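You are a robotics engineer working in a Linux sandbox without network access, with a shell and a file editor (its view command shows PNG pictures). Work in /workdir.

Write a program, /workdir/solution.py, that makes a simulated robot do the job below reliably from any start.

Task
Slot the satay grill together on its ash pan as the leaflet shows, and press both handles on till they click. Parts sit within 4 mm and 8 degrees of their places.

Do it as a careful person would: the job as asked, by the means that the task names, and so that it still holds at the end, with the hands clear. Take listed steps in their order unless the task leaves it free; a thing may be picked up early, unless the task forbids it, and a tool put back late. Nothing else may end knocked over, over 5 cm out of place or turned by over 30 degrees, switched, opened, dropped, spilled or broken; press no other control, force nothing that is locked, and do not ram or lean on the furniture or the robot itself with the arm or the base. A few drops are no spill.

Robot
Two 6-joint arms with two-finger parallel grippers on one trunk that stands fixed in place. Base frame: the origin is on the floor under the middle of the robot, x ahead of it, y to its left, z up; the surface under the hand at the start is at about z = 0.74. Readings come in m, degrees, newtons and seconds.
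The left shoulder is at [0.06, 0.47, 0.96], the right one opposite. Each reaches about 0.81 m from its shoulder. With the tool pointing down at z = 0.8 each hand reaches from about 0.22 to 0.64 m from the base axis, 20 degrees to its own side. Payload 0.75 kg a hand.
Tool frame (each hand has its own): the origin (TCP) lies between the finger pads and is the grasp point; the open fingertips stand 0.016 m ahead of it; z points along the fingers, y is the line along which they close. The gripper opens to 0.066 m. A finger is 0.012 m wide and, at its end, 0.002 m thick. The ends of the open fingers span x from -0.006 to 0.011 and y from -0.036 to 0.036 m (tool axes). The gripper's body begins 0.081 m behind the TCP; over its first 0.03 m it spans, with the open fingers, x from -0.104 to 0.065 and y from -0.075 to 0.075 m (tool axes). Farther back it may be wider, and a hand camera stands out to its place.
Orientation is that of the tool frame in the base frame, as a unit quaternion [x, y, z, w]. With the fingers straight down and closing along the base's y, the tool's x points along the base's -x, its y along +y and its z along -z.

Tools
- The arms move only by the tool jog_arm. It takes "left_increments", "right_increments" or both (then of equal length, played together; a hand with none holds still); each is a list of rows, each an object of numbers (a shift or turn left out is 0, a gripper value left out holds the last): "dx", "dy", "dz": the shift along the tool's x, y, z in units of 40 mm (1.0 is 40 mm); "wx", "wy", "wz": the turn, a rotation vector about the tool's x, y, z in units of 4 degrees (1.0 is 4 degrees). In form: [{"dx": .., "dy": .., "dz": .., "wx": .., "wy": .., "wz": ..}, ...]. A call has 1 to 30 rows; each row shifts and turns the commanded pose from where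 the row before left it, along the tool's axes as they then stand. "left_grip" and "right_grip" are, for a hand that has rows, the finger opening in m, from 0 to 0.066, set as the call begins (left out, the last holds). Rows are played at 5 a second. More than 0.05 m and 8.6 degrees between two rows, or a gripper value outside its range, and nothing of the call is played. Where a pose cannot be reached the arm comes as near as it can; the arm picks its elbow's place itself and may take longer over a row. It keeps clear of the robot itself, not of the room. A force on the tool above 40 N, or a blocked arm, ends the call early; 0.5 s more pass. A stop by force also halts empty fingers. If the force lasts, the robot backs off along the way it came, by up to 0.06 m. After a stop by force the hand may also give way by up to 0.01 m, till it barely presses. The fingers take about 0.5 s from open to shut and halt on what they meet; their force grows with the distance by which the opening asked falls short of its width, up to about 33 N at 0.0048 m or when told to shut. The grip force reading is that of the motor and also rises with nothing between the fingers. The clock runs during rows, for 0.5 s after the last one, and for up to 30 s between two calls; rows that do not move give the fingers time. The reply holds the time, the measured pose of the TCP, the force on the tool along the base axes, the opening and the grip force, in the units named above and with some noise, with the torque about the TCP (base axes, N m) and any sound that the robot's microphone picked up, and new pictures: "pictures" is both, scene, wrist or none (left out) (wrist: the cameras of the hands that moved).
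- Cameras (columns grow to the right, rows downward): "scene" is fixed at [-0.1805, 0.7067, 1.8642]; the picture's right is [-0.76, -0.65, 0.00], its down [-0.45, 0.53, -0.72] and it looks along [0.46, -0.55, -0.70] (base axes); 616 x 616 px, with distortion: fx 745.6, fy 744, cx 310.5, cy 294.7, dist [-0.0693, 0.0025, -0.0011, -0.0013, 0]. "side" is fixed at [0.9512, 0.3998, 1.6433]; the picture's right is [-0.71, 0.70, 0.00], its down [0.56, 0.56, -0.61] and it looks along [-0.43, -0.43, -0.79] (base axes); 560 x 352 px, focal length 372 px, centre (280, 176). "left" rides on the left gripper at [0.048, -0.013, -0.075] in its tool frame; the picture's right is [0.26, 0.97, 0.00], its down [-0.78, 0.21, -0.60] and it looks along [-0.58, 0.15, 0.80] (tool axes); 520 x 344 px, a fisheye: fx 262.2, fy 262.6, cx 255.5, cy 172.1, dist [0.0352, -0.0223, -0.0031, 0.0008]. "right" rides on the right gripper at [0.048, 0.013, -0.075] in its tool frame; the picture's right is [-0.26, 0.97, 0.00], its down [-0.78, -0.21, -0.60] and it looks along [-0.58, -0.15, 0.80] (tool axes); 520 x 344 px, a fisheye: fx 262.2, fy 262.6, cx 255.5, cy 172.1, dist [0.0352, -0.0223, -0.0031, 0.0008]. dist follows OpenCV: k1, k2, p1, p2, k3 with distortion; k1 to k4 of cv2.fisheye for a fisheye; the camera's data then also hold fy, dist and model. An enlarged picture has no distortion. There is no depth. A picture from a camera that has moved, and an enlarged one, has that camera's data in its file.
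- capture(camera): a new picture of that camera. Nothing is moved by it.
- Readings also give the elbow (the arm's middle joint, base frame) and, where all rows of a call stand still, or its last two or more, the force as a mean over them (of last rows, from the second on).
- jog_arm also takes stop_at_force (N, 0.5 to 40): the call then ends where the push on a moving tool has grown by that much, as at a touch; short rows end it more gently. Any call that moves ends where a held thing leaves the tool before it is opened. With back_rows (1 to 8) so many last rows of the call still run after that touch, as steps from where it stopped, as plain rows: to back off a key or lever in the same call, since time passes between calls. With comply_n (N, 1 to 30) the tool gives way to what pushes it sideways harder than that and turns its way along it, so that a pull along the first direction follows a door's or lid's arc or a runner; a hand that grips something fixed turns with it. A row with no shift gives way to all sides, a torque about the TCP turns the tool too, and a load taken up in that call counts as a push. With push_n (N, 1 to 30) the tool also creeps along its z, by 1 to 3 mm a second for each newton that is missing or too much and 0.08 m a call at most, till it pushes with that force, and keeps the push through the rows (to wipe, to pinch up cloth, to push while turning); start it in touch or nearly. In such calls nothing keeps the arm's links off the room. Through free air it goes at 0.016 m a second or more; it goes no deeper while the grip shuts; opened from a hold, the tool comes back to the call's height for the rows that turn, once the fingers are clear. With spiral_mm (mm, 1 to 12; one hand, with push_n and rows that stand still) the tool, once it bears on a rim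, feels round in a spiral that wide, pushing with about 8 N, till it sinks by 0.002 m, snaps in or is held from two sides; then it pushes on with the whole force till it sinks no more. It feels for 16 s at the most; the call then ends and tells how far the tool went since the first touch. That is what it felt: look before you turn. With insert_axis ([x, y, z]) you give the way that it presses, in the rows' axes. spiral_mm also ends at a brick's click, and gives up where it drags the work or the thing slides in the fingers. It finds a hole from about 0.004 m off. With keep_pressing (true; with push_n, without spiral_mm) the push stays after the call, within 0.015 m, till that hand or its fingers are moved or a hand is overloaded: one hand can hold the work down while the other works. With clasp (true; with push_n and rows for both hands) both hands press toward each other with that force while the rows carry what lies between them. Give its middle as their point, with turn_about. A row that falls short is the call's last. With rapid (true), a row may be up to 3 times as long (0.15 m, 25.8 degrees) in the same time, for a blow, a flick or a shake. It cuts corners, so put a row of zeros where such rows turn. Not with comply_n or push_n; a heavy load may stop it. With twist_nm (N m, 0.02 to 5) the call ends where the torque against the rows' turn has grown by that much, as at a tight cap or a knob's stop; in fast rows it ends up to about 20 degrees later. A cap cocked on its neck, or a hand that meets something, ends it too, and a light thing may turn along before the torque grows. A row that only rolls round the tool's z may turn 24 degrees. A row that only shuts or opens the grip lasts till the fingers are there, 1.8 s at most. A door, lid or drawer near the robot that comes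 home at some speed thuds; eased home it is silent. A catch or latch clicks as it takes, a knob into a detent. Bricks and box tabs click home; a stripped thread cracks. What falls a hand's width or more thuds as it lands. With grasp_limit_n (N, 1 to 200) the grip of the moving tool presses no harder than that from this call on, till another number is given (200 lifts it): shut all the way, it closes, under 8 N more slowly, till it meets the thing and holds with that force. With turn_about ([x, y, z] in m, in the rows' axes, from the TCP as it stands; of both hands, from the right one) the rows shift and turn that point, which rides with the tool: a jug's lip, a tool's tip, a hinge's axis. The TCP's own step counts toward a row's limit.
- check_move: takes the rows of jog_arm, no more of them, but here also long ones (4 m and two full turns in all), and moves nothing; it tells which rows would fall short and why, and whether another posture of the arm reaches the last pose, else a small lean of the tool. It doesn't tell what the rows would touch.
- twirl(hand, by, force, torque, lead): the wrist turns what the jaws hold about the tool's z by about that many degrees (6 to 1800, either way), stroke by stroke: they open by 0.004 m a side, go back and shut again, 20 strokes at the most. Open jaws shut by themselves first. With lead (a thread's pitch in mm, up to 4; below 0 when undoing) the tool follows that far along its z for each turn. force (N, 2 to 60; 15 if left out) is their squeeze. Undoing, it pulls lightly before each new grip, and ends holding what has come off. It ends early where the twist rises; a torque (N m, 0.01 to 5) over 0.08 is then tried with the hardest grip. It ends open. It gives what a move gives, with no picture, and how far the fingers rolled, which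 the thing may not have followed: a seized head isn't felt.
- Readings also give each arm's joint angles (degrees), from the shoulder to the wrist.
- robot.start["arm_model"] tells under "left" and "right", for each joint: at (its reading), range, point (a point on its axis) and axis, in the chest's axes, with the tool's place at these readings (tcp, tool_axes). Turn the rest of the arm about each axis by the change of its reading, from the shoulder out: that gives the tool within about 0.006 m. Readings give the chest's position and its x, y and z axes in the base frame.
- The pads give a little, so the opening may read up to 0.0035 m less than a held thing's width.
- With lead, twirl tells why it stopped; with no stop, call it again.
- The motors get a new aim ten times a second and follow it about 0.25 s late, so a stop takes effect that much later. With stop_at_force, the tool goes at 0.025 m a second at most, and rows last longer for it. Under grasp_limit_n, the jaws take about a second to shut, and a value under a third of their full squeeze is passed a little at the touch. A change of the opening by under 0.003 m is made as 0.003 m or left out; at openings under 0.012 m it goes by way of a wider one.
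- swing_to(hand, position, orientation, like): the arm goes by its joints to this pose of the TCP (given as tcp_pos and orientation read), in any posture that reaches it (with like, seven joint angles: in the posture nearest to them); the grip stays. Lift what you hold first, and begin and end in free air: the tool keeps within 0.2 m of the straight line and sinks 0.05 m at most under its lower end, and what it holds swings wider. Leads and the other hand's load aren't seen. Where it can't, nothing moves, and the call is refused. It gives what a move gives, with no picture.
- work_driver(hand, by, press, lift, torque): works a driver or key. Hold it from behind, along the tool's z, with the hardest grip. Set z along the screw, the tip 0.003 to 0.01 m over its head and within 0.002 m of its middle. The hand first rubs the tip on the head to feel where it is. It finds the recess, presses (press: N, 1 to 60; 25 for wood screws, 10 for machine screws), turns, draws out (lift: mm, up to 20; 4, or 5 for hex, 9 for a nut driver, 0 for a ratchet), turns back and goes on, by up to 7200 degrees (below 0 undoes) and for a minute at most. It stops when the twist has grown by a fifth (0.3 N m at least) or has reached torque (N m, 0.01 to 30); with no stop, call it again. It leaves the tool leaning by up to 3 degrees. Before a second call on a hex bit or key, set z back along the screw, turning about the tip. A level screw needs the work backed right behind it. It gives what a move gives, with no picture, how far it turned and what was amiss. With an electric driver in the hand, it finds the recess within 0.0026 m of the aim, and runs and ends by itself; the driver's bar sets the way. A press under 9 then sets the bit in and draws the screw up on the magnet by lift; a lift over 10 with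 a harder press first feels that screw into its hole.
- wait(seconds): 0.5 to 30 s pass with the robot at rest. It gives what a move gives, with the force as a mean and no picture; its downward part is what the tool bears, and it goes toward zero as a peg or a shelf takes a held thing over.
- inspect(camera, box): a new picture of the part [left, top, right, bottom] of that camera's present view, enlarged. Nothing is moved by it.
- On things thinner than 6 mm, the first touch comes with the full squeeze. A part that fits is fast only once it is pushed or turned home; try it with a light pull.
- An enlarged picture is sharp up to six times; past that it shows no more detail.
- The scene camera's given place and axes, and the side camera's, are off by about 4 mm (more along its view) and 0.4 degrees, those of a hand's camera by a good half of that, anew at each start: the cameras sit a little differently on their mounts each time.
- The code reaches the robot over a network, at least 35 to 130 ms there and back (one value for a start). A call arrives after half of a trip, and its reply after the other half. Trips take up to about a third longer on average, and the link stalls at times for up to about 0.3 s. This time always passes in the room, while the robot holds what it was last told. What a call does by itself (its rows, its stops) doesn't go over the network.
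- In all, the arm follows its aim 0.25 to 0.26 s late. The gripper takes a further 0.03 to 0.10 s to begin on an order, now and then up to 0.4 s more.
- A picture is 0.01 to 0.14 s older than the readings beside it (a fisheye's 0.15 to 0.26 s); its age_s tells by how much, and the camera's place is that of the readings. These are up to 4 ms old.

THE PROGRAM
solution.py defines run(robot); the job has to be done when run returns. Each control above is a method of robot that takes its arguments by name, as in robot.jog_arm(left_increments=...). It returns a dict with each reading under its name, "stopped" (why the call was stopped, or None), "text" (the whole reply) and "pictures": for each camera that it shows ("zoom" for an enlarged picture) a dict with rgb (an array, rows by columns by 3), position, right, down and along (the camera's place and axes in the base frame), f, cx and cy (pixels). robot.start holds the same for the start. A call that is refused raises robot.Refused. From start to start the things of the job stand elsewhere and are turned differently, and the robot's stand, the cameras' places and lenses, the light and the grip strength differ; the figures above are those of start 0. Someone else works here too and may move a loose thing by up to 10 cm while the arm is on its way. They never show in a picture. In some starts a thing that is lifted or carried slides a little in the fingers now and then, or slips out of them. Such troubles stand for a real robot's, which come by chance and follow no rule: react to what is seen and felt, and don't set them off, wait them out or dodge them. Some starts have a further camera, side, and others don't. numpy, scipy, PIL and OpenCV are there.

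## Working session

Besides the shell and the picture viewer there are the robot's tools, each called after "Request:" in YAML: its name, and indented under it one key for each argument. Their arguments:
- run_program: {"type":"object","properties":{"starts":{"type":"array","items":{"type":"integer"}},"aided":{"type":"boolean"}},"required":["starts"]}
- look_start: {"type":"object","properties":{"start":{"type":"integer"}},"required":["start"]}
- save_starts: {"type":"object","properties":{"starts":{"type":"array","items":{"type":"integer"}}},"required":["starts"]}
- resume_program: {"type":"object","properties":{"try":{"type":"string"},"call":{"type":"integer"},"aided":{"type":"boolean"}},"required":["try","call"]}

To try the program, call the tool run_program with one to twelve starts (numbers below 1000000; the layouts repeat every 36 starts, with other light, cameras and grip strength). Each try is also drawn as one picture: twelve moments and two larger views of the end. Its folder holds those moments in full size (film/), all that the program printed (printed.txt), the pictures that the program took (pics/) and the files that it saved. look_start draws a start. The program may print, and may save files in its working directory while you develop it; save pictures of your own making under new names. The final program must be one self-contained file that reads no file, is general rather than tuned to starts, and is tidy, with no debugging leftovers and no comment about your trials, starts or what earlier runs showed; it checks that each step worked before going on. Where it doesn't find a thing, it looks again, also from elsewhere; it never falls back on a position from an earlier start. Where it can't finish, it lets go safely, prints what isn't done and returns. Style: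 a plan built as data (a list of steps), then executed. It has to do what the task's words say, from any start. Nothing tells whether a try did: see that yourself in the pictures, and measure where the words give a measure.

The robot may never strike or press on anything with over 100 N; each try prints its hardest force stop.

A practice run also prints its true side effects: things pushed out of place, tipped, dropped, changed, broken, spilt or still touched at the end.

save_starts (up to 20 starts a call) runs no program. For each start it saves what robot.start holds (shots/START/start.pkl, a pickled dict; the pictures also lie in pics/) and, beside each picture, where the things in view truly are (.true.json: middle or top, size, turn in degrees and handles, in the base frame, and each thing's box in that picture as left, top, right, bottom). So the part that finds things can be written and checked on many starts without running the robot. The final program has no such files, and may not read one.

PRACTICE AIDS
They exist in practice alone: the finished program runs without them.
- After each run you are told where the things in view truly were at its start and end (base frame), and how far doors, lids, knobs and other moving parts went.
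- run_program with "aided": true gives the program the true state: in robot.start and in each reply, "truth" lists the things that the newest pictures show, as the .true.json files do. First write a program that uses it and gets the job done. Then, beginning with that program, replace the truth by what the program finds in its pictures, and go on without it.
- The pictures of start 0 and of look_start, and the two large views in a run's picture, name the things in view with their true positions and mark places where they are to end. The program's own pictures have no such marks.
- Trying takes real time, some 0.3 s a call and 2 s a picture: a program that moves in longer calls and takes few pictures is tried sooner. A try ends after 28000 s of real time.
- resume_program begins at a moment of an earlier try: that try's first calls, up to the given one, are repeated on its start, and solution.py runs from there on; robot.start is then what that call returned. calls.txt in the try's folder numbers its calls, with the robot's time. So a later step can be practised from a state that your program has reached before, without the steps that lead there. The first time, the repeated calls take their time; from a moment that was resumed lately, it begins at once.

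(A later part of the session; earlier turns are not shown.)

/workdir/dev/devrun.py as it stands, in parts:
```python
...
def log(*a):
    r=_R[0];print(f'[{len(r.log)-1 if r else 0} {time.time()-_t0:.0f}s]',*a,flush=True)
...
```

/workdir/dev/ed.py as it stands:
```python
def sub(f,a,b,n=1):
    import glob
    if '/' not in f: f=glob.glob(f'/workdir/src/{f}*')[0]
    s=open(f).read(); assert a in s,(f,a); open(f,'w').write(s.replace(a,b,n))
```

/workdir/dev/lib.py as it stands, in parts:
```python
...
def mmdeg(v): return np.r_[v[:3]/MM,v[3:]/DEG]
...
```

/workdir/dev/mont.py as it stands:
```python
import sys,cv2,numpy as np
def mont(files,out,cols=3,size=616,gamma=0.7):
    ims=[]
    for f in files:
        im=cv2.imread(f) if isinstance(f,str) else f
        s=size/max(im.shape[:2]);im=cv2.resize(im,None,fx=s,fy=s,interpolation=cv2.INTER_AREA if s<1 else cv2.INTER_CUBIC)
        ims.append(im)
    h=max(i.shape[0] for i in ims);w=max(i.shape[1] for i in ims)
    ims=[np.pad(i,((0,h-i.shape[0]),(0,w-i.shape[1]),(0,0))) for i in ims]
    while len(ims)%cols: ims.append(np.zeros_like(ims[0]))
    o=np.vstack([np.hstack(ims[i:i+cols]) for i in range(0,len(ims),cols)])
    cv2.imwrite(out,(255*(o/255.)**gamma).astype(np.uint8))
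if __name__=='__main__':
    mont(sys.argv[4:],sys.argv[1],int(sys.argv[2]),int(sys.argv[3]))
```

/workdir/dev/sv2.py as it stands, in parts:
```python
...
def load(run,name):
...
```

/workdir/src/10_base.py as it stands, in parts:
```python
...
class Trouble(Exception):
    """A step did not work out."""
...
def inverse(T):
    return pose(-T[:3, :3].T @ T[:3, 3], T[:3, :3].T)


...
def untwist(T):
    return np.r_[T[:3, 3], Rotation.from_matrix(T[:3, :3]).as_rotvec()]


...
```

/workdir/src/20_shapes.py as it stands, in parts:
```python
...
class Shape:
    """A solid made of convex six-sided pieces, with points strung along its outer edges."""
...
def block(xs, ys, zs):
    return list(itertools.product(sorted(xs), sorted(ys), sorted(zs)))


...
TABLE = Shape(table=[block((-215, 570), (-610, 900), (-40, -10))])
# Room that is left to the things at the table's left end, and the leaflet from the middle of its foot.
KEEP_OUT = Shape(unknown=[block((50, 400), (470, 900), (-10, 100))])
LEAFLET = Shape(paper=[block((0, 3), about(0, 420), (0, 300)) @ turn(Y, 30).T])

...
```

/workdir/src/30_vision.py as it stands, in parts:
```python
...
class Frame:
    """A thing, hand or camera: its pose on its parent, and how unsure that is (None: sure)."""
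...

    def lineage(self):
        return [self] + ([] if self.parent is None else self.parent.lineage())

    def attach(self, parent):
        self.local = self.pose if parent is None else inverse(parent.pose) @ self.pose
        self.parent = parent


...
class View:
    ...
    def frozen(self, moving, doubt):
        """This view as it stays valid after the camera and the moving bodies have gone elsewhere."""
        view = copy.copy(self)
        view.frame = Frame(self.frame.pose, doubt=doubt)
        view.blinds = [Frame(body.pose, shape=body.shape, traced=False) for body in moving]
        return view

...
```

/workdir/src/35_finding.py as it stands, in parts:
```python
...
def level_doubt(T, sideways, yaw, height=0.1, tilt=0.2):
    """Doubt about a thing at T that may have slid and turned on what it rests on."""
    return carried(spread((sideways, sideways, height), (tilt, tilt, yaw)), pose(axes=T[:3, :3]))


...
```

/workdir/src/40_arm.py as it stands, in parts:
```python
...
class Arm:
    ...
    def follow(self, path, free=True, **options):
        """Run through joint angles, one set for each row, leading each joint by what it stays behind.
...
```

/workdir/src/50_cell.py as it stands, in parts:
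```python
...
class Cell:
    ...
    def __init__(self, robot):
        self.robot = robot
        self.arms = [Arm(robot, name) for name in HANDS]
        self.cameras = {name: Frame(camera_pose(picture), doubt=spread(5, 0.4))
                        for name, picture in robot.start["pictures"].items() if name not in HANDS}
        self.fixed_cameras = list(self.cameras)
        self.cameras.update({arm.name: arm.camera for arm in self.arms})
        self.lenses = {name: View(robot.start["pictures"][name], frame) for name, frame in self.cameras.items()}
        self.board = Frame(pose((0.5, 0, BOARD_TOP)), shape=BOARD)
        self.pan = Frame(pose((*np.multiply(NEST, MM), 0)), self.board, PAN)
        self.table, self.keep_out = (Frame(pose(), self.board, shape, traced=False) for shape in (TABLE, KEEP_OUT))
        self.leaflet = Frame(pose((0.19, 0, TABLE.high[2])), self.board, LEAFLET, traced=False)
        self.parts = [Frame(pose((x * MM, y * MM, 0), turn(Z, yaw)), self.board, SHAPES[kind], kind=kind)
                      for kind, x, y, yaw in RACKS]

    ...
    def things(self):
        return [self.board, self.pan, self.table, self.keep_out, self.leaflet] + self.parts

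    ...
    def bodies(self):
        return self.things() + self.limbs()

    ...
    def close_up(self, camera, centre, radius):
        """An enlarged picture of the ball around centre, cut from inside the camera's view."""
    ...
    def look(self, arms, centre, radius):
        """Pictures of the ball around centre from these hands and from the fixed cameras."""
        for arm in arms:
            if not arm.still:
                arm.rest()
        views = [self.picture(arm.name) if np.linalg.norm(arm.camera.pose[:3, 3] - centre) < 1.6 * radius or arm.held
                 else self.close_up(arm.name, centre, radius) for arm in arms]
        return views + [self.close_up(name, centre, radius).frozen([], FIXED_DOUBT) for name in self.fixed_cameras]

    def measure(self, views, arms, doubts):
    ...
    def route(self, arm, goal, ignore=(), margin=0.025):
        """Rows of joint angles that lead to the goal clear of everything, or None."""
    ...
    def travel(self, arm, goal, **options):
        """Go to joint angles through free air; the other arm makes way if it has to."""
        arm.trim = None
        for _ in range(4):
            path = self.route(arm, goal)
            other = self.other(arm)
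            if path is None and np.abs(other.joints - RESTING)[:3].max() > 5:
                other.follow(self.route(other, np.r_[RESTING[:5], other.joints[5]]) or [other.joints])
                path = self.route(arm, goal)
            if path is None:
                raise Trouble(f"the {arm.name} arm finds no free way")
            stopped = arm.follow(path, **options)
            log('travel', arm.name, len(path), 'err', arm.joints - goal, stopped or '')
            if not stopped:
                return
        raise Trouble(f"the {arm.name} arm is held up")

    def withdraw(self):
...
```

```bash
cd /workdir; cat dev/lib.py dev/devrun.py dev/s.sh dev/l.sh dev/ed.py dev/t9.py dev/r3.py; ls runs; nproc; free -g
```

```text
import os
os.environ['OPENBLAS_NUM_THREADS']='1'
import glob,json,pickle,time,sys
for _f in sorted(glob.glob('/workdir/src/*.py')): exec(compile(open(_f).read(),_f,'exec'))
np.set_printoptions(legacy='1.25',suppress=True,precision=2,linewidth=170)
from mont import mont
def loadpic(f):
    f=f[:-4] if f.endswith('.png') else f
    j=json.load(open(f+'.json'));j['rgb']=cv2.imread(f+'.png')[:,:,::-1].copy();return j
def overlay(view,bodies,s=2,wanted=None):
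    im=cv2.resize(view.rgb[:,:,::-1].astype(np.uint8),None,fx=s,fy=s,interpolation=cv2.INTER_CUBIC)
    t=trace(view,bodies,wanted or [b for b in bodies if b.traced],4)
    if t is None: return im
    o,m=search(view,t,np.full(len(t.body),4.));ok=((np.abs(o)<1.0)&(m>0.15)).any(1)
    for p,k in zip(t.pixel,ok): cv2.circle(im,tuple((((p+.5)*s-.5)*16).astype(int)),int(8*s),(0,255,0) if k else (0,0,255),-1,cv2.LINE_AA,4)
    return im
def mmdeg(v): return np.r_[v[:3]/MM,v[3:]/DEG]
TABLE_=Shape(table=[block((-215,400),(-560,700),(-30,-10))])
def truth_scene(truth):
    b=[t for t in truth if 'board' in t['name']][0]['centre']
    board=Frame(pose((b[0],b[1],0.75)),shape=BOARD,kind='board')
    B=[board,Frame(pose(),board,TABLE_,traced=False,kind='table'),Frame(pose((0.015,0,0)),board,PAN,kind='pan')]
    for k,x,y,yaw in RACKS: B.append(Frame(pose((x*MM,y*MM,0),turn(Z,yaw)),board,SHAPES[k],kind=k))
    for t in truth:
        k=t['name'].split()[-1]
        if k in('grate','bar','handle') and t['tilt']==0:
            B.append(Frame(pose((*t['centre'][:2],t['foot_top_z'][0]),turn(Z,t['yaw']+(0 if k=='grate' else 90))),None,SHAPES[k],kind=k))
    return B
MOUNT0={'left':pose(np.array([47.67,-12.38,-74.8])*MM,Rotation.from_rotvec([-31.15,-23.98,72.44],degrees=True).as_matrix()),'right':pose(np.array([47.57,12.63,-75.0])*MM,Rotation.from_rotvec([-25.68,-33.37,100.8],degrees=True).as_matrix())}
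def loadlog(run):
    """log with file names of the pictures filled in"""
    L=pickle.load(open(f'/workdir/runs/{run}/log.pkl','rb'));F={c:iter(sorted(glob.glob(f'/workdir/runs/{run}/pics/*_{c}.png'),key=lambda f:int(os.path.basename(f).split('_')[0]))) for c in('left','right','scene','side','zoom')}
    for n,k,d in L:
        for c,p in d['pictures'].items(): p['file']=next(F[c])
    return L
exec(open('/workdir/dev/devrun.py').read())
# dev wrapper: exec'd after lib; logging + recording
_t0=time.time();_R=[None]
def log(*a):
    r=_R[0];print(f'[{len(r.log)-1 if r else 0} {time.time()-_t0:.0f}s]',*a,flush=True)
class Rec:
    def __init__(s,robot):
        s.r=robot;s.log=[('start',{},s.strip(robot.start))];s.start=robot.start;s.Refused=robot.Refused;_R[0]=s
    def strip(s,r):
        d=dict(r);d['pictures']={k:{a:b for a,b in v.items() if a!='rgb'} for k,v in r.get('pictures',{}).items()};return d
    def __getattr__(s,n):
        if n.startswith('__'): raise AttributeError(n)
        f=getattr(s.r,n)
        def g(**k):
            t=time.time();r=f(**k);d=s.strip(r);d['wall']=time.time()-t;s.log.append((n,k,d));return r
        return g
    def save(s): pickle.dump(s.log,open('log.pkl','wb'))
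def snap(name,views,bodies,wanted=None):
    if _R[0] is None: return
    ims=[overlay(v,bodies,1.25,wanted) for v in views];mont(ims,f'o{len(_R[0].log)-1:04d}_{name}.jpg'.replace(' ','_'),len(ims),650,0.75)
def wrap(main):
    def run(robot):
        import traceback
        r=Rec(robot)
        try: main(r)
        except Exception: traceback.print_exc(file=sys.stdout)
        r.save();print('\n'*3000)
    return run
class _P(pickle.Pickler):
    def persistent_id(s,o):
        if isinstance(o,Rec): return ('robot',)
        if isinstance(o,Shape): return ('shape',_shapes().index(o))
        if isinstance(o,np.ndarray) and o.ndim==3 and o.dtype==np.float32 and o.shape[2]==3 and o.shape[0]>300: return ('img',cv2.imencode('.png',o.astype(np.uint8))[1].tobytes())
class _U(pickle.Unpickler):
    def persistent_load(s,p):
        return _R[0] if p[0]=='robot' else _shapes()[p[1]] if p[0]=='shape' else cv2.imdecode(np.frombuffer(p[1],np.uint8),1).astype('f')
def _shapes(): return [*SHAPES.values(),PAN,BOARD,TABLE,KEEP_OUT,*FINGER_TIPS.values(),*FINGER_ROOTS.values(),PALM,FOREARM,UPPER_ARM,LEAFLET]
def dump(o,f):
    if _R[0] is None: return
    with open(f,'wb') as h:_P(h).dump(o)
def undump(f): return _U(open(f,'rb')).load()
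def describe(entries):
    o=[]
    for t,r,c in entries:
        if isinstance(t,InHand): continue
        h=t.hold(r,c);T=h.where@h.grip;g=h.grip@pose(FINGERTIP*X)
        o.append(f"{h.arm.name[0]}#{r} c{t.costs[r,c]:.1f} lean{np.degrees(np.arccos(-T[2,2])):.0f} at({g[0,3]/MM:.0f},{g[2,3]/MM:.0f}) w{h.width/MM:.0f}/{h.opening/MM:.0f} s{h.arm.stretch(T)/MM:.0f} n{len(getattr(t,'openings',None) or t.found)}")
    return ' | '.join(o)
def job(robot,upto=99,state=None):
    if state:
        f=undump(state);n=int(state.split('_')[-1][:-4]);robot.log+=[robot.log[0]]*n
    else:
        f=Fitter(robot);f.prepare()
    for s in PLAN[:upto]:
        if s.name not in f.fitted: log('STEP',s.name,'t',f.cell.arms[0].reply['t']);f.carry_out(s)
    dump(f,f'state_{len(robot.log)-1}.pkl');f.cell.withdraw();return f
class Replay:
    """feeds the logged replies of a run, from call n on"""
    Refused=KeyError
    def __init__(s,run,n=0):
        s.L=pickle.load(open(f'/workdir/runs/{run}/log.pkl','rb'));s.n=n;s.run=run
        F={c:iter(sorted(glob.glob(f'/workdir/runs/{run}/pics/*_{c}.png'),key=lambda f:-int(os.path.basename(f).split('_')[0]))) for c in('left','right','scene','side','zoom')}
        for nm,k,d in s.L[::-1]:
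            for c,p in d['pictures'].items():
                if 'file' not in p: p['file']=next(F[c],None)
        s.start=s.get(n)
    def get(s,n):
        d=dict(s.L[n][2]);d['pictures']={c:dict(p,rgb=cv2.imread(p['file'])[:,:,::-1].copy()) for c,p in d['pictures'].items() if p['file']};return d
    def __getattr__(s,nm):
        if nm.startswith('__'): raise AttributeError(nm)
        def g(**k):
            s.n+=1
            if s.n>=len(s.L) or s.L[s.n][0]!=nm: raise SystemExit(f'replay ends at {s.n}')
            return s.get(s.n)
        return g
def log_reply(a):
    x=[l[:260] for l in a.reply['text'].split('\n') if l and not l.startswith(('left','right','chest','t:','stops so far'))]
    if x: log('REPLY',x,a.reply[a.name+'_force'])
#!/bin/bash
# summary of runs: dev/s.sh 009
for d in /workdir/runs/$1*; do echo "== $d"; grep -a "${2:-PLACED\|TROUBLE\|REPLY\|LOST\|Error\|Trouble}" $d/printed.txt | sed 's/\[(.*trim.*//' | tr -s ' ' | cut -c1-${3:-150}; done
#!/bin/bash
# dev/l.sh run from to [exclude] : log lines between call numbers
grep -a '^\[' /workdir/runs/$1/printed.txt | awk -v a=$2 -v b=$3 '{n=substr($1,2)+0} n>=a&&n<=b' | grep -av "${4:-zzz}" | sed 's/\[(.*trim.*//; s/stopped in row \([0-9]*\).*\] \[/STOP \1 [/; s/stopped in row.*/STOP/; s/ [0-9]*s\]/]/' | tr -s ' ' | cut -c1-${5:-150}
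def sub(f,a,b,n=1):
    import glob
    if '/' not in f: f=glob.glob(f'/workdir/src/{f}*')[0]
    s=open(f).read(); assert a in s,(f,a); open(f,'w').write(s.replace(a,b,n))
import sys;sys.path.insert(0,'/workdir/dev')
from lib import *
class Fake:
    def __init__(s,st): s.start=pickle.load(open(f'/workdir/shots/{st}/start.pkl','rb'))
for st in sys.argv[1:]:
    c=Cell(Fake(st));tr=json.load(open(f'/workdir/shots/{st}/pics/000_scene.true.json'))['things'];B=truth_scene(tr);c.board.local=B[0].local;c.parts+=B[8:]
    print('START',st,c.board.local[:2,3])
    for a in c.arms: a.joints=RESTING;a.posture(RESTING,0.066)
    done=[]
    for s in PLAN:
        seat=c.pan.pose@pose(np.array(s.place)*MM,turn(Z,s.yaw));P=[p for p in c.parts if p.kind==s.kind and p not in done]
        if not P: continue
        print(s.name);w=choose_way(c,s,seat,P)
        p=w[0].part if w else P[0];p.parent=None;p.local=seat;done.append(p)
import sys;sys.path.insert(0,'/workdir/dev')
import lib
from lib import *
lib.dump=lambda *a:None;lib.log=lambda *a:None
ims=[]
def snap(name,views,bodies,wanted=None):
    T=bodies[0].pose
    for v in views[:2]:
        g=np.stack(np.meshgrid(np.arange(.03,.135,2e-4),np.arange(.21,.37,2e-4),.016,indexing='ij'),-1)[:,:,0]
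        im=v.colours(v.project(apply(T,g)))[:,:,::-1].astype(np.uint8).copy();print(apply(inverse(T),v.frame.pose[:3,3]))
        for x in (42,48,50,54,56,62): cv2.line(im,(0,(x-30)*5),(40,(x-30)*5),(0,255,255));cv2.line(im,(500,(x-30)*5),(560,(x-30)*5),(0,255,255))
        ims.append(im)
    raise SystemExit
lib.snap=snap
try: job(Rec(Replay('009_start3',254)),state='/workdir/runs/009_start3/state_254.pkl')
except SystemExit: pass
mont(ims,'v/a.jpg',2,800,.7)
002_start0
003_start3
004_start17
004_start5
004_start8
005_start5
006_start0
007_start10
007_start13
007_start17
007_start3
007_start5
007_start7
008_start0
008_start7
009_start0
009_start3
009_start5
009_start7
2
               total        used        free      shared  buff/cache   available
Mem:               3           0           3           0           0           3
Swap:              0           0           0
```

View /workdir/start0/pics/000_scene.png

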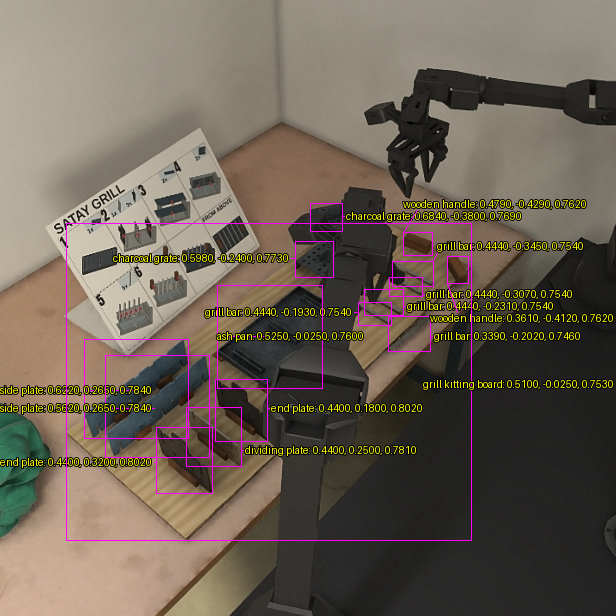

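View /workdir/v/leaf.png

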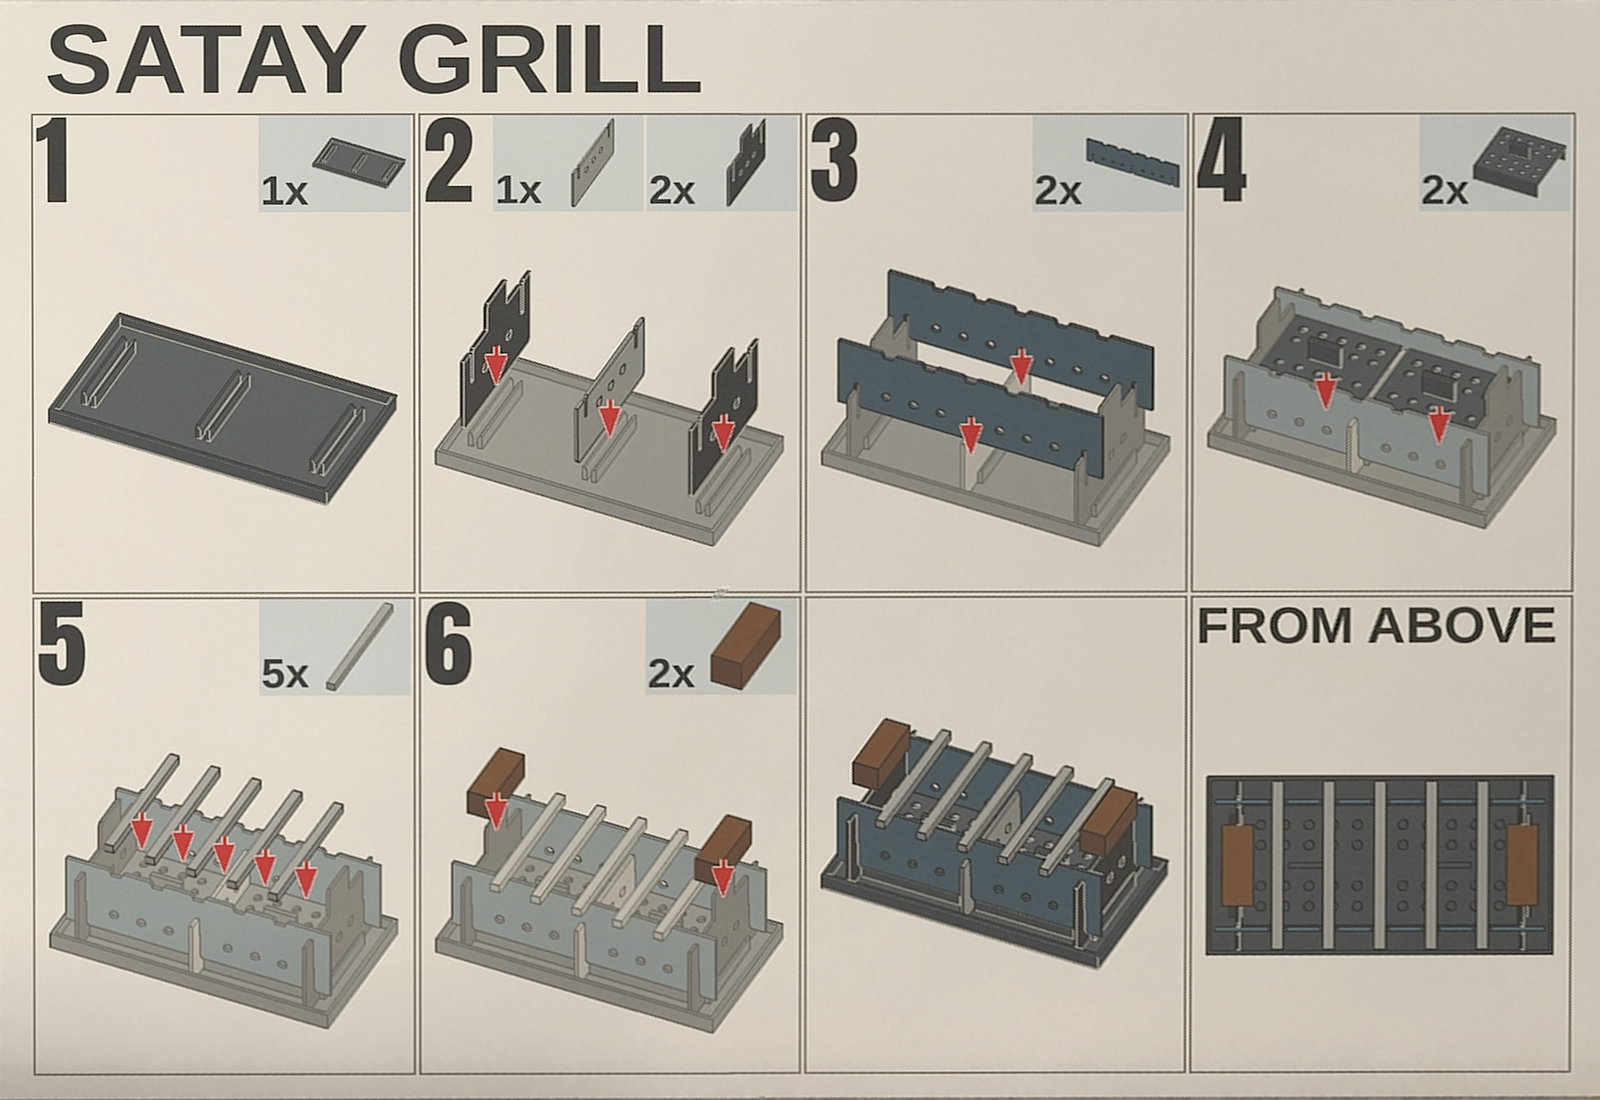

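```bash
cd /workdir; cat > dev/t11.py <<'E'
import sys;sys.path.insert(0,'/workdir/dev')
from lib import *
rows=[]
for d in sorted(glob.glob('runs/'+sys.argv[1]+'*')):
    L=pickle.load(open(d+'/log.pkl','rb'))
    for i,(n,k,r) in enumerate(L):
        for h,s in(('left',1),('right',-1)):
            if h+'_increments' in k:
                R=Rotation.from_quat(r[h+'_orientation']).as_matrix();st=np.linalg.norm(np.array(r[h+'_tcp_pos'])-0.1997*R[:,2]-np.add(r['chest position'],L[0][2]['arm_model'][h]['point'][1]))
                rows.append((st,np.linalg.norm(r[h+'_force']),bool(r['stopped'])))
                if r['stopped']: print(d,i,h,round(st,4),r[h+'_force'],r['stopped'][:60])
rows=np.array(rows)
for a in (.5,.55,.57,.58,.585,.59,.593,.596,.599,.602):
    m=(rows[:,0]>a)&(rows[:,0]<a+.005)
    if m.any(): print(a,m.sum(),rows[m,1].mean().round(),rows[m,1].max().round(),rows[m,2].sum())
E
python3 dev/t11.py 00[489]; ls runs/009_start3 | grep -v '^o\|^state'; ls runs/009_start0 | grep state | tr '\n' ' '; dev/s.sh 009_start0 'STEP\|PLACED\|TROUB'
```

```text
runs/008_start0 588 right 0.5866 [5.3, 2.6, -2.6] stopped in row 11 (right hand): the force on the tool passed
runs/008_start0 589 right 0.5893 [12.0, 4.8, -0.8] stopped in row 5 (right hand): the force on the tool passed 
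runs/008_start0 590 right 0.589 [9.2, 5.5, -1.4] stopped in row 4 (right hand): the force on the tool passed 
runs/008_start0 591 right 0.5873 [11.0, 5.8, -1.4] stopped in row 3 (right hand): the force on the tool passed 
runs/008_start0 592 right 0.5891 [10.3, 4.7, -1.1] stopped in row 5 (right hand): the force on the tool passed 
runs/009_start0 126 left 0.5015 [-5.8, 2.2, -1.1] stopped in row 7 (left hand): the held thing left the tool; 
runs/009_start0 398 right 0.5759 [9.6, 5.2, 4.7] stopped in row 4 (right hand): the force on the tool passed 
runs/009_start0 399 right 0.5757 [9.2, 6.4, 2.9] stopped in row 5 (right hand): the force on the tool passed 
runs/009_start0 408 right 0.5841 [15.6, 9.8, 2.0] stopped in row 19 (right hand): the force on the tool passed
runs/009_start0 409 right 0.5836 [9.1, 4.8, -1.5] stopped in row 4 (right hand): the force on the tool passed 
runs/009_start0 418 right 0.582 [8.2, 4.4, -1.5] stopped in row 4 (right hand): the force on the tool passed 
runs/009_start0 428 right 0.5845 [7.7, 5.0, -1.2] stopped in row 3 (right hand): the force on the tool passed 
runs/009_start0 436 right 0.5866 [8.6, 4.9, -1.5] stopped in row 6 (right hand): the force on the tool passed 
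runs/009_start0 437 right 0.583 [-16.4, -12.6, -1.5] stopped in row 4 (right hand): the force on the tool passed 
runs/009_start0 438 right 0.5807 [-14.1, -10.3, -1.9] stopped in row 4 (right hand): the force on the tool passed 
runs/009_start0 439 right 0.5794 [-13.6, -10.1, -1.5] stopped in row 4 (right hand): the force on the tool passed 
runs/009_start0 440 right 0.5773 [-12.3, -8.5, -2.6] stopped in row 4 (right hand): the force on the tool passed 
runs/009_start3 267 left 0.5674 [-9.2, 1.8, -0.2] stopped in row 3 (left hand): the force on the tool passed i
runs/009_start3 268 left 0.5664 [-10.7, -1.0, -0.3] stopped in row 4 (left hand): the force on the tool passed i
runs/009_start3 269 left 0.5666 [-3.6, -2.2, -1.0] stopped in row 5 (left hand): the force on the tool passed i
runs/009_start3 270 left 0.5662 [-10.1, -0.9, 0.1] stopped in row 3 (left hand): the force on the tool passed i
runs/009_start3 271 left 0.5666 [-8.3, -1.1, -0.1] stopped in row 4 (left hand): the force on the tool passed i
runs/009_start3 272 left 0.5671 [-11.2, -0.5, 0.2] stopped in row 4 (left hand): the force on the tool passed i
runs/009_start3 273 left 0.5668 [-8.7, -1.3, 0.2] stopped in row 4 (left hand): the force on the tool passed i
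runs/009_start3 274 left 0.5666 [-10.9, -0.8, 0.3] stopped in row 3 (left hand): the force on the tool passed i
runs/009_start3 275 left 0.5667 [-8.4, -0.3, 0.9] stopped in row 4 (left hand): the force on the tool passed i
runs/009_start3 276 left 0.5689 [-12.5, -1.5, -3.3] stopped in row 7 (left hand): the force on the tool passed i
runs/009_start3 277 left 0.5691 [-9.2, 0.1, -0.2] stopped in row 4 (left hand): the force on the tool passed i
runs/009_start3 278 left 0.5679 [-14.7, -0.2, -2.6] stopped in row 4 (left hand): the force on the tool passed i
runs/009_start3 279 left 0.5675 [-15.4, 0.1, -3.2] stopped in row 3 (left hand): the force on the tool passed i
runs/009_start3 280 left 0.5686 [-7.8, 0.2, 0.3] stopped in row 4 (left hand): the force on the tool passed i
runs/009_start5 58 right 0.4792 [0.9, 0.7, -2.7] stopped in row 13 (right hand): the arm was blocked; the com
runs/009_start5 59 right 0.4815 [-0.6, 0.5, 0.0] stopped in row 4 (right hand): the arm was blocked (forearm 
runs/009_start5 60 right 0.4838 [6.9, -0.6, -0.1] stopped in row 3 (right hand): the arm was blocked (forearm 
runs/009_start5 61 right 0.4865 [-1.1, 3.2, 0.5] stopped in row 4 (right hand): the arm was blocked (forearm 
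runs/009_start7 192 left 0.3375 [0.0, -2.0, 1.2] stopped in row 6 (left hand): the held thing left the tool; 
0.5 34 9.0 17.0 1.0
0.55 104 10.0 26.0 0.0
0.57 97 13.0 28.0 0.0
0.58 95 13.0 31.0 6.0
0.585 25 12.0 31.0 6.0
0.59 18 13.0 32.0 0.0
0.593 12 19.0 32.0 0.0
0.596 5 16.0 27.0 0.0
0.599 1 23.0 23.0 0.0
calls.txt
film
film.png
log.pkl
pics
printed.txt
solution.py
state_116.pkl state_146.pkl state_157.pkl state_190.pkl state_200.pkl state_216.pkl state_236.pkl state_247.pkl state_263.pkl state_285.pkl state_297.pkl state_320.pkl state_331.pkl state_356.pkl state_368.pkl state_428.pkl state_436.pkl state_441.pkl state_57.pkl state_68.pkl state_83.pkl == /workdir/runs/009_start0
[57 123s] STEP right end plate t 33.7
[116 341s] PLACED right end plate 0.4 mm 0.3 deg [ 0.15 -100.09 5.75]
[116 341s] STEP left end plate t 150.8
[126 362s] TROUBLE the end plate slipped out of the left hand
[190 537s] PLACED left end plate 0.7 mm 0.1 deg [ 0.59 99.65 5.75]
[190 537s] STEP dividing plate t 313.6
[236 659s] PLACED dividing plate 0.7 mm 0.2 deg [-0.51 -0.21 5.61]
[236 659s] STEP far side plate t 378.7
[285 783s] PLACED far side plate 0.3 mm 0.1 deg [46.88 0.18 21.82]
[285 783s] STEP near side plate t 454.9
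[320 873s] PLACED near side plate 0.4 mm 0.1 deg [-47.33 -0.01 21.74]
[320 873s] STEP right grate t 533.2
[356 945s] PLACED right grate 0.8 mm 0.2 deg [ 0.59 -49.41 5.73]
[356 945s] STEP left grate t 567.1
[427 1303s] TROUBLE the left grate does not go in
[435 1325s] TROUBLE the grate has slid in the fingers
[440 1349s] TROUBLE the right arm is held up
[442 1366s] TROUBLE the right arm finds no free way
```

```bash
cd /workdir; python3 - <<'E'
import pickle
for r,ii in (('009_start0',(398,408,409,437)),('009_start3',(267,276)),('009_start5',(58,59))):
    L=pickle.load(open(f'runs/{r}/log.pkl','rb'))
    for i in ii: print(r,i,L[i][2]['stopped'])
print(L[59][2]['text'])
E
dev/l.sh 009_start0 356 410 | head -50
```

```text
009_start0 398 stopped in row 4 (right hand): the force on the tool passed its limit at 40 N (the readings are from after the stop); the commanded pose is now the measured one
009_start0 408 stopped in row 19 (right hand): the force on the tool passed its limit at 40 N (the readings are from after the stop); the commanded pose is now the measured one
009_start0 409 stopped in row 4 (right hand): the force on the tool passed its limit at 40 N (the readings are from after the stop); the commanded pose is now the measured one
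009_start0 437 stopped in row 4 (right hand): the force on the tool passed its limit at 40 N (the readings are from after the stop); the commanded pose is now the measured one
009_start3 267 stopped in row 3 (left hand): the force on the tool passed its limit at 40 N (the readings are from after the stop); the commanded pose is now the measured one
009_start3 276 stopped in row 7 (left hand): the force on the tool passed its limit at 40 N (the readings are from after the stop); the commanded pose is now the measured one
009_start5 58 stopped in row 13 (right hand): the arm was blocked; the commanded pose is now the measured one
009_start5 59 stopped in row 4 (right hand): the arm was blocked (forearm on something outside); the commanded pose is now the measured one
t: 84.2
left_tcp_pos: [0.3697, 0.3871, 1.0699]
left_orientation: [0.028, 0.999, -0.013, 0.045]
left_force: [-1.5, 0.2, -2.4]
left_ft_torque: [-0.07, -0.31, -0.02]
left_width: 0.066
left_finger_force: 0.1
left_joint angles: [14.8, -10.9, 0.0, 100.3, 0.2, 85.2, 11.6]
left_elbow: [0.0619, 0.4689, 1.2662]
right_tcp_pos: [0.476, -0.4748, 0.9206]
right_orientation: [0.448, 0.769, 0.345, -0.298]
right_force: [-0.6, 0.5, 0.0]
right_ft_torque: [0.12, -0.01, 0.01]
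right_width: 0.0657
right_finger_force: 0.1
right_joint angles: [-20.2, 32.6, 0.0, 86.0, 44.5, 95.0, 30.2]
right_elbow: [0.2592, -0.5431, 1.181]
right joints allow a turn about the tool's z of: [140.0, -200.0]
the right forearm leant on something, up to 34 N
chest position: [-0.0002, 0.0, 0.96]
chest axes: [[1.0, -0.0001, 0.0], [0.0001, 1.0, 0.0], [0.0, 0.0, 1.0]]
hardest press of base, trunk or arm so far: 31 N
stops so far: 2
stopped in row 4 (right hand): the arm was blocked (forearm on something outside); the commanded pose is now the measured one
[356] see grate 44 0.8 [-0.63 0.84 -0.27 0.22 -0.07 0.1 ] 
[356] PLACED right grate 0.8 mm 0.2 deg [ 0.59 -49.41 5.73]
[356] STEP left grate t 567.1
[356] way directly 6.4 r#0 c2.0 lean45 at(12,50) w4/32 s560 n2 | r#1 c4.4 lean45 at(12,50) w4/25 s575 n15
[359] travel right 32 err [-0.08 -0.15 0.72 0.15 -0.29 -0.55] 
[363] see grate 80 0.84 [ 0.3 0.19 0.2 0.1 0.01 -0.03] 
[364] glide right 1 miss 2.04 mm 0.46 deg 
[366] glide right 1 miss 0.58 mm 0.20 deg 
[367] grasp right grate 3.5999999999999996 [ 0.93 -0.45 -0.05 -0.1 -0.12 0.06]
[368] way directly 4.5 r#1 c4.5 lean45 at(11,51) w4/25 s576 n1
[369] travel right 25 err [ 0.01 -0.11 -0.26 -0.21 0.37 0.19] 
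[370] aim left 4.658840777037412 31 [-0.14 0.12 0.1 ]
[371] travel left 16 err [ 0.1 0.16 -0.19 0.64 0.44 -0.67] 
[376] see grate 96 0.88 [ 2.99 -0.02 -5.2 -0.05 -3.66 -0.26] 
[377] glide right 1 miss 1.43 mm 0.35 deg 
[378] down 79 [-0.71 1.02 78.99 0.21 -0.06 0.08] [1.3, 0.8, 1.5]
[379] down 71 [-1.36 1.03 72.61 0.1 0.54 -0.26] [-0.1, -0.5, 2.7]
[380] down 57 [-2.76 1.27 67.13 0.06 0.99 -0.17] [-1.2, -4.0, 5.9]
[381] down 57 [-2.25 1.66 62.32 0.05 0.63 -0.05] [-17.3, -12.7, 2.8]
[382] down 57 [ 0.04 1.24 57.3 0.12 -0.02 -0.03] [-17.9, -14.5, 0.0]
[383] down 38 [-0.07 2.53 47.98 -0.08 0.67 -0.3 ] [-10.3, -11.8, 7.2]
[384] down 38 [ 1.09 2.52 43.87 -0.23 0.44 -0.35] [-19.7, -16.2, 3.7]
[385] down 38 [ 1.75 2.51 41.71 -0.41 -0.05 -0.01] [-8.8, -9.4, 5.6]
[391] see grate 58 0.26 [-1.92 0.25 -1.84 -0.01 1.95 -0.36] 
[392] down 38 [ 0.52 1.35 43.76 -0.33 0.49 0.06] [-6.1, -7.8, 4.4]
[393] down 38 [ 0.99 2.13 41.42 -0.31 0.12 -0.23] [-21.3, -16.5, 2.7]
[394] down 38 [ 0.92 0.67 38.34 -0.1 0.1 -0.05] [-19.3, -14.6, 2.0]
[395] down 18 [ 1.45 1.15 22.44 -0.18 0.11 0.04] [-6.4, -6.4, 4.5]
[396] down 18 [ 2.75 1.66 16.28 -0.41 -0.01 -0.22] [-19.1, -14.3, 0.7]
[397] down -2 [ 2.31 2.91 12.94 -0.18 0.5 0.05] [-7.8, -13.9, 16.0]
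[398] REPLY ['STOP 4 [9.6, 5.2, 4.7]
[398] down -2 [ 2.18 2.56 12.96 -0.41 0.62 0.22] [9.6, 5.2, 4.7]
[399] REPLY ['STOP 5 [9.2, 6.4, 2.9]
[399] down -2 [ 1.52 2.8 12.65 -0.12 0.48 0.17] [9.2, 6.4, 2.9]
[405] see grate 37 0.28 [-4.71 -0.36 0.31 -0.24 3.22 -0.76] 
[406] down -2 [-4.12 1.88 21.29 0.53 1.44 -0.14] [-15.6, -14.5, 4.8]
[407] down -2 [-3.87 2.27 17.27 0.68 1.2 -0.12] [1.1, -0.8, 3.6]
[408] REPLY ['STOP 19 [15.6, 9.8, 2.0]
[408] down -2 [-1.61 1.8 12.03 -0.08 0.31 0.39] [15.6, 9.8, 2.0]
[409] REPLY ['STOP 4 [9.1, 4.8, -1.5]
```

```bash
cd /workdir; cp -r src dev/src_009; cat > /tmp/p1.py <<'E'
import sys;sys.path.insert(0,'/workdir/dev')
from ed import sub
sub('20','''# Room that is left to the things at the table's left end, and the leaflet from the middle of its foot.
KEEP_OUT = Shape(unknown=[block((50, 400), (470, 900), (-10, 100))])
''','''WALL = Shape(unknown=[block((-600, 570), (-700, -590), (-10, 900))])
# Room that is left to the things at the table's left end, and the leaflet from the middle of its foot.
KEEP_OUT = Shape(unknown=[block((50, 400), (470, 900), (-10, 100))])
''')
sub('/workdir/dev/devrun.py','UPPER_ARM,LEAFLET]','UPPER_ARM,LEAFLET,WALL]')
sub('30','''    def lineage(self):''','''    @pose.setter
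    def pose(self, T):
        self.local = T if self.parent is None else inverse(self.parent.pose) @ T

    def lineage(self):''')
sub('30','''        self.local = self.pose if parent is None else inverse(parent.pose) @ self.pose
        self.parent = parent
''','''        self.parent, self.pose = parent, self.pose
''')
sub('50','''        self.table, self.keep_out = (Frame(pose(), self.board, shape, traced=False) for shape in (TABLE, KEEP_OUT))
''','''        self.furniture = [Frame(pose(), self.board, shape, traced=False) for shape in (TABLE, WALL, KEEP_OUT)]
''')
sub('50','''[self.board, self.pan, self.table, self.keep_out, self.leaflet] + self.parts''','''[self.board, self.pan, self.leaflet] + self.furniture + self.parts''')
sub('50','''        return views + [self.close_up(name, centre, radius).frozen([], FIXED_DOUBT) for name in self.fixed_cameras]
''','''        fixed = [self.close_up(name, centre, radius).frozen([], FIXED_DOUBT) for name in self.fixed_cameras]
        self.check_board(fixed)
        return views + fixed

    def check_board(self, views):
        """Follow the board if the fixed cameras show that it has been pushed."""
        before, scores = self.board.local, []
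        for millimetres, degrees in ((0.7, 0.05), (8, 1)):
            self.board.local, self.board.doubt = before, level_doubt(before, millimetres, degrees, 0.01, 0.01)
            scores.append(fit(views, self.bodies(), [self.board], [self.board, self.pan]))
        if scores[1] < 1.4 * scores[0] + 10:
            self.board.local = before
        else: log('BOARD MOVED', scores, mmdeg(untwist(inverse(before) @ self.board.local)))
''')
sub('50','''        arm.trim = None
        for _ in range(4):
            path = self.route(arm, goal)
            other = self.other(arm)
            if path is None and np.abs(other.joints - RESTING)[:3].max() > 5:
                other.follow(self.route(other, np.r_[RESTING[:5], other.joints[5]]) or [other.joints])
                path = self.route(arm, goal)
            if path is None:
                raise Trouble(f"the {arm.name} arm finds no free way")
            stopped = arm.follow(path, **options)
            log('travel', arm.name, len(path), 'err', arm.joints - goal, stopped or '')
            if not stopped:
                return
        raise Trouble(f"the {arm.name} arm is held up")
''','''        path, other = self.route(arm, goal), self.other(arm)
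        if path is None and np.abs(other.joints - RESTING)[:3].max() > 5:
            other.follow(self.route(other, np.r_[RESTING[:5], other.joints[5]]) or [other.joints])
            path = self.route(arm, goal)
        if path is None:
            raise Trouble(f"the {arm.name} arm finds no free way")
        arm.trim = None
        if arm.follow(path, **options):
            raise Trouble(f"the {arm.name} arm is held up")
        log('travel', arm.name, len(path), 'err', arm.joints - goal)
''')
E
python3 /tmp/p1.py; dev/l.sh 009_start3 254 267; dev/l.sh 009_start3 216 254 | head -40
```

```text
[254] see side plate 141 0.83 [ 0.16 0.24 -0.11 -0.03 0.05 -0.05] 
[254] PLACED far side plate 0.9 mm 0.3 deg [46.59 0.76 21.89]
[254] STEP near side plate t 369.4
[254] way hand_to_hand 9.8 l#0 c6.0 lean41 at(27,56) w3/31 s565 n8 | r#207 c0.6 lean40 at(-18,57) w3/25 s534 n1 | r#0 c0.8 lean40 at(-18,57) w3/31 s55
[256] travel left 37 err [ 0.01 -0.41 -0.09 0.33 -0.33 -0.5 ] 
[260] see side plate 86 0.96 [ 0.23 0.04 0.06 -0.07 -0.15 0.03] 
[262] glide left 2 miss 1.26 mm 0.33 deg 
[264] glide left 1 miss 1.92 mm 0.54 deg 
[265] grasp left side plate 4.3 [ 0.25 -3.27 0.07 0.76 0.07 1.08]
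[266] way hand_to_hand 3.9 r#0 c0.6 lean40 at(-18,57) w3/25 s534 n1 | r#0 c0.8 lean40 at(-18,57) w3/31 s555 n5
[267] REPLY ['STOP 3 [-9.2, 1.8, -0.2]
[267] travel left 20 err [-31.03 26.93 -11.14 4.74 -5.37 -30.64] STOP
[216] grasp left side plate 2.5999999999999996 [ 0.1 0.48 0.09 -0.18 -0.17 -0.07]
[217] way hand_to_hand 30.3 r#0 c0.6 lean50 at(-27,56) w3/25 s548 n1 | r#8 c27.2 lean51 at(-27,56) w3/31 s593 n15
[219] travel left 16 err [-0.02 0.43 -0.76 -0.43 0.58 0.25] 
[221] travel right 15 err [ 0. -0.05 0.18 0.05 0.22 -0.34] 
[226] see side plate 125 0.93 [ 2.81 -0.07 -6.6 0.04 -3.05 0.06] 
[227] glide right 1 miss 1.24 mm 0.46 deg 
[229] glide right 1 miss 0.97 mm 0.24 deg 
[230] grasp right side plate 2.5999999999999996 [ 0.8 -0.72 -0.59 0.02 0.03 0.25]
[232] way directly 26.7 r#8 c26.7 lean51 at(-27,55) w3/31 s593 n1
[234] travel right 11 err [-0.05 0.78 -2.24 -0.76 0.81 0.95] 
[235] aim left 2.645958875335727 9 [-0.19 0. 0.1 ]
[237] travel left 30 err [-0.04 0.16 -0.19 -0.11 0.07 0.07] 
[242] see side plate 139 0.93 [-0.13 0.36 0.75 0.28 0.16 0.05] 
[243] glide right 1 miss 1.84 mm 0.22 deg 
[244] down 25 [ 0.22 -3.85 23.99 0.53 0.16 0.11] [-2.4, -0.6, 1.2]
[245] down 12 [-0.36 0.45 7.69 0.98 0.38 0.1 ] [-22.5, -11.8, 0.6]
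[246] down -2 [ 1.75 -0.12 -0.08 0.45 -0.14 -0.09] [-24.0, -11.8, 2.5]
[254] see side plate 141 0.83 [ 0.16 0.24 -0.11 -0.03 0.05 -0.05] 
[254] PLACED far side plate 0.9 mm 0.3 deg [46.59 0.76 21.89]
[254] STEP near side plate t 369.4
[254] way hand_to_hand 9.8 l#0 c6.0 lean41 at(27,56) w3/31 s565 n8 | r#207 c0.6 lean40 at(-18,57) w3/25 s534 n1 | r#0 c0.8 lean40 at(-18,57) w3/31 s55
```

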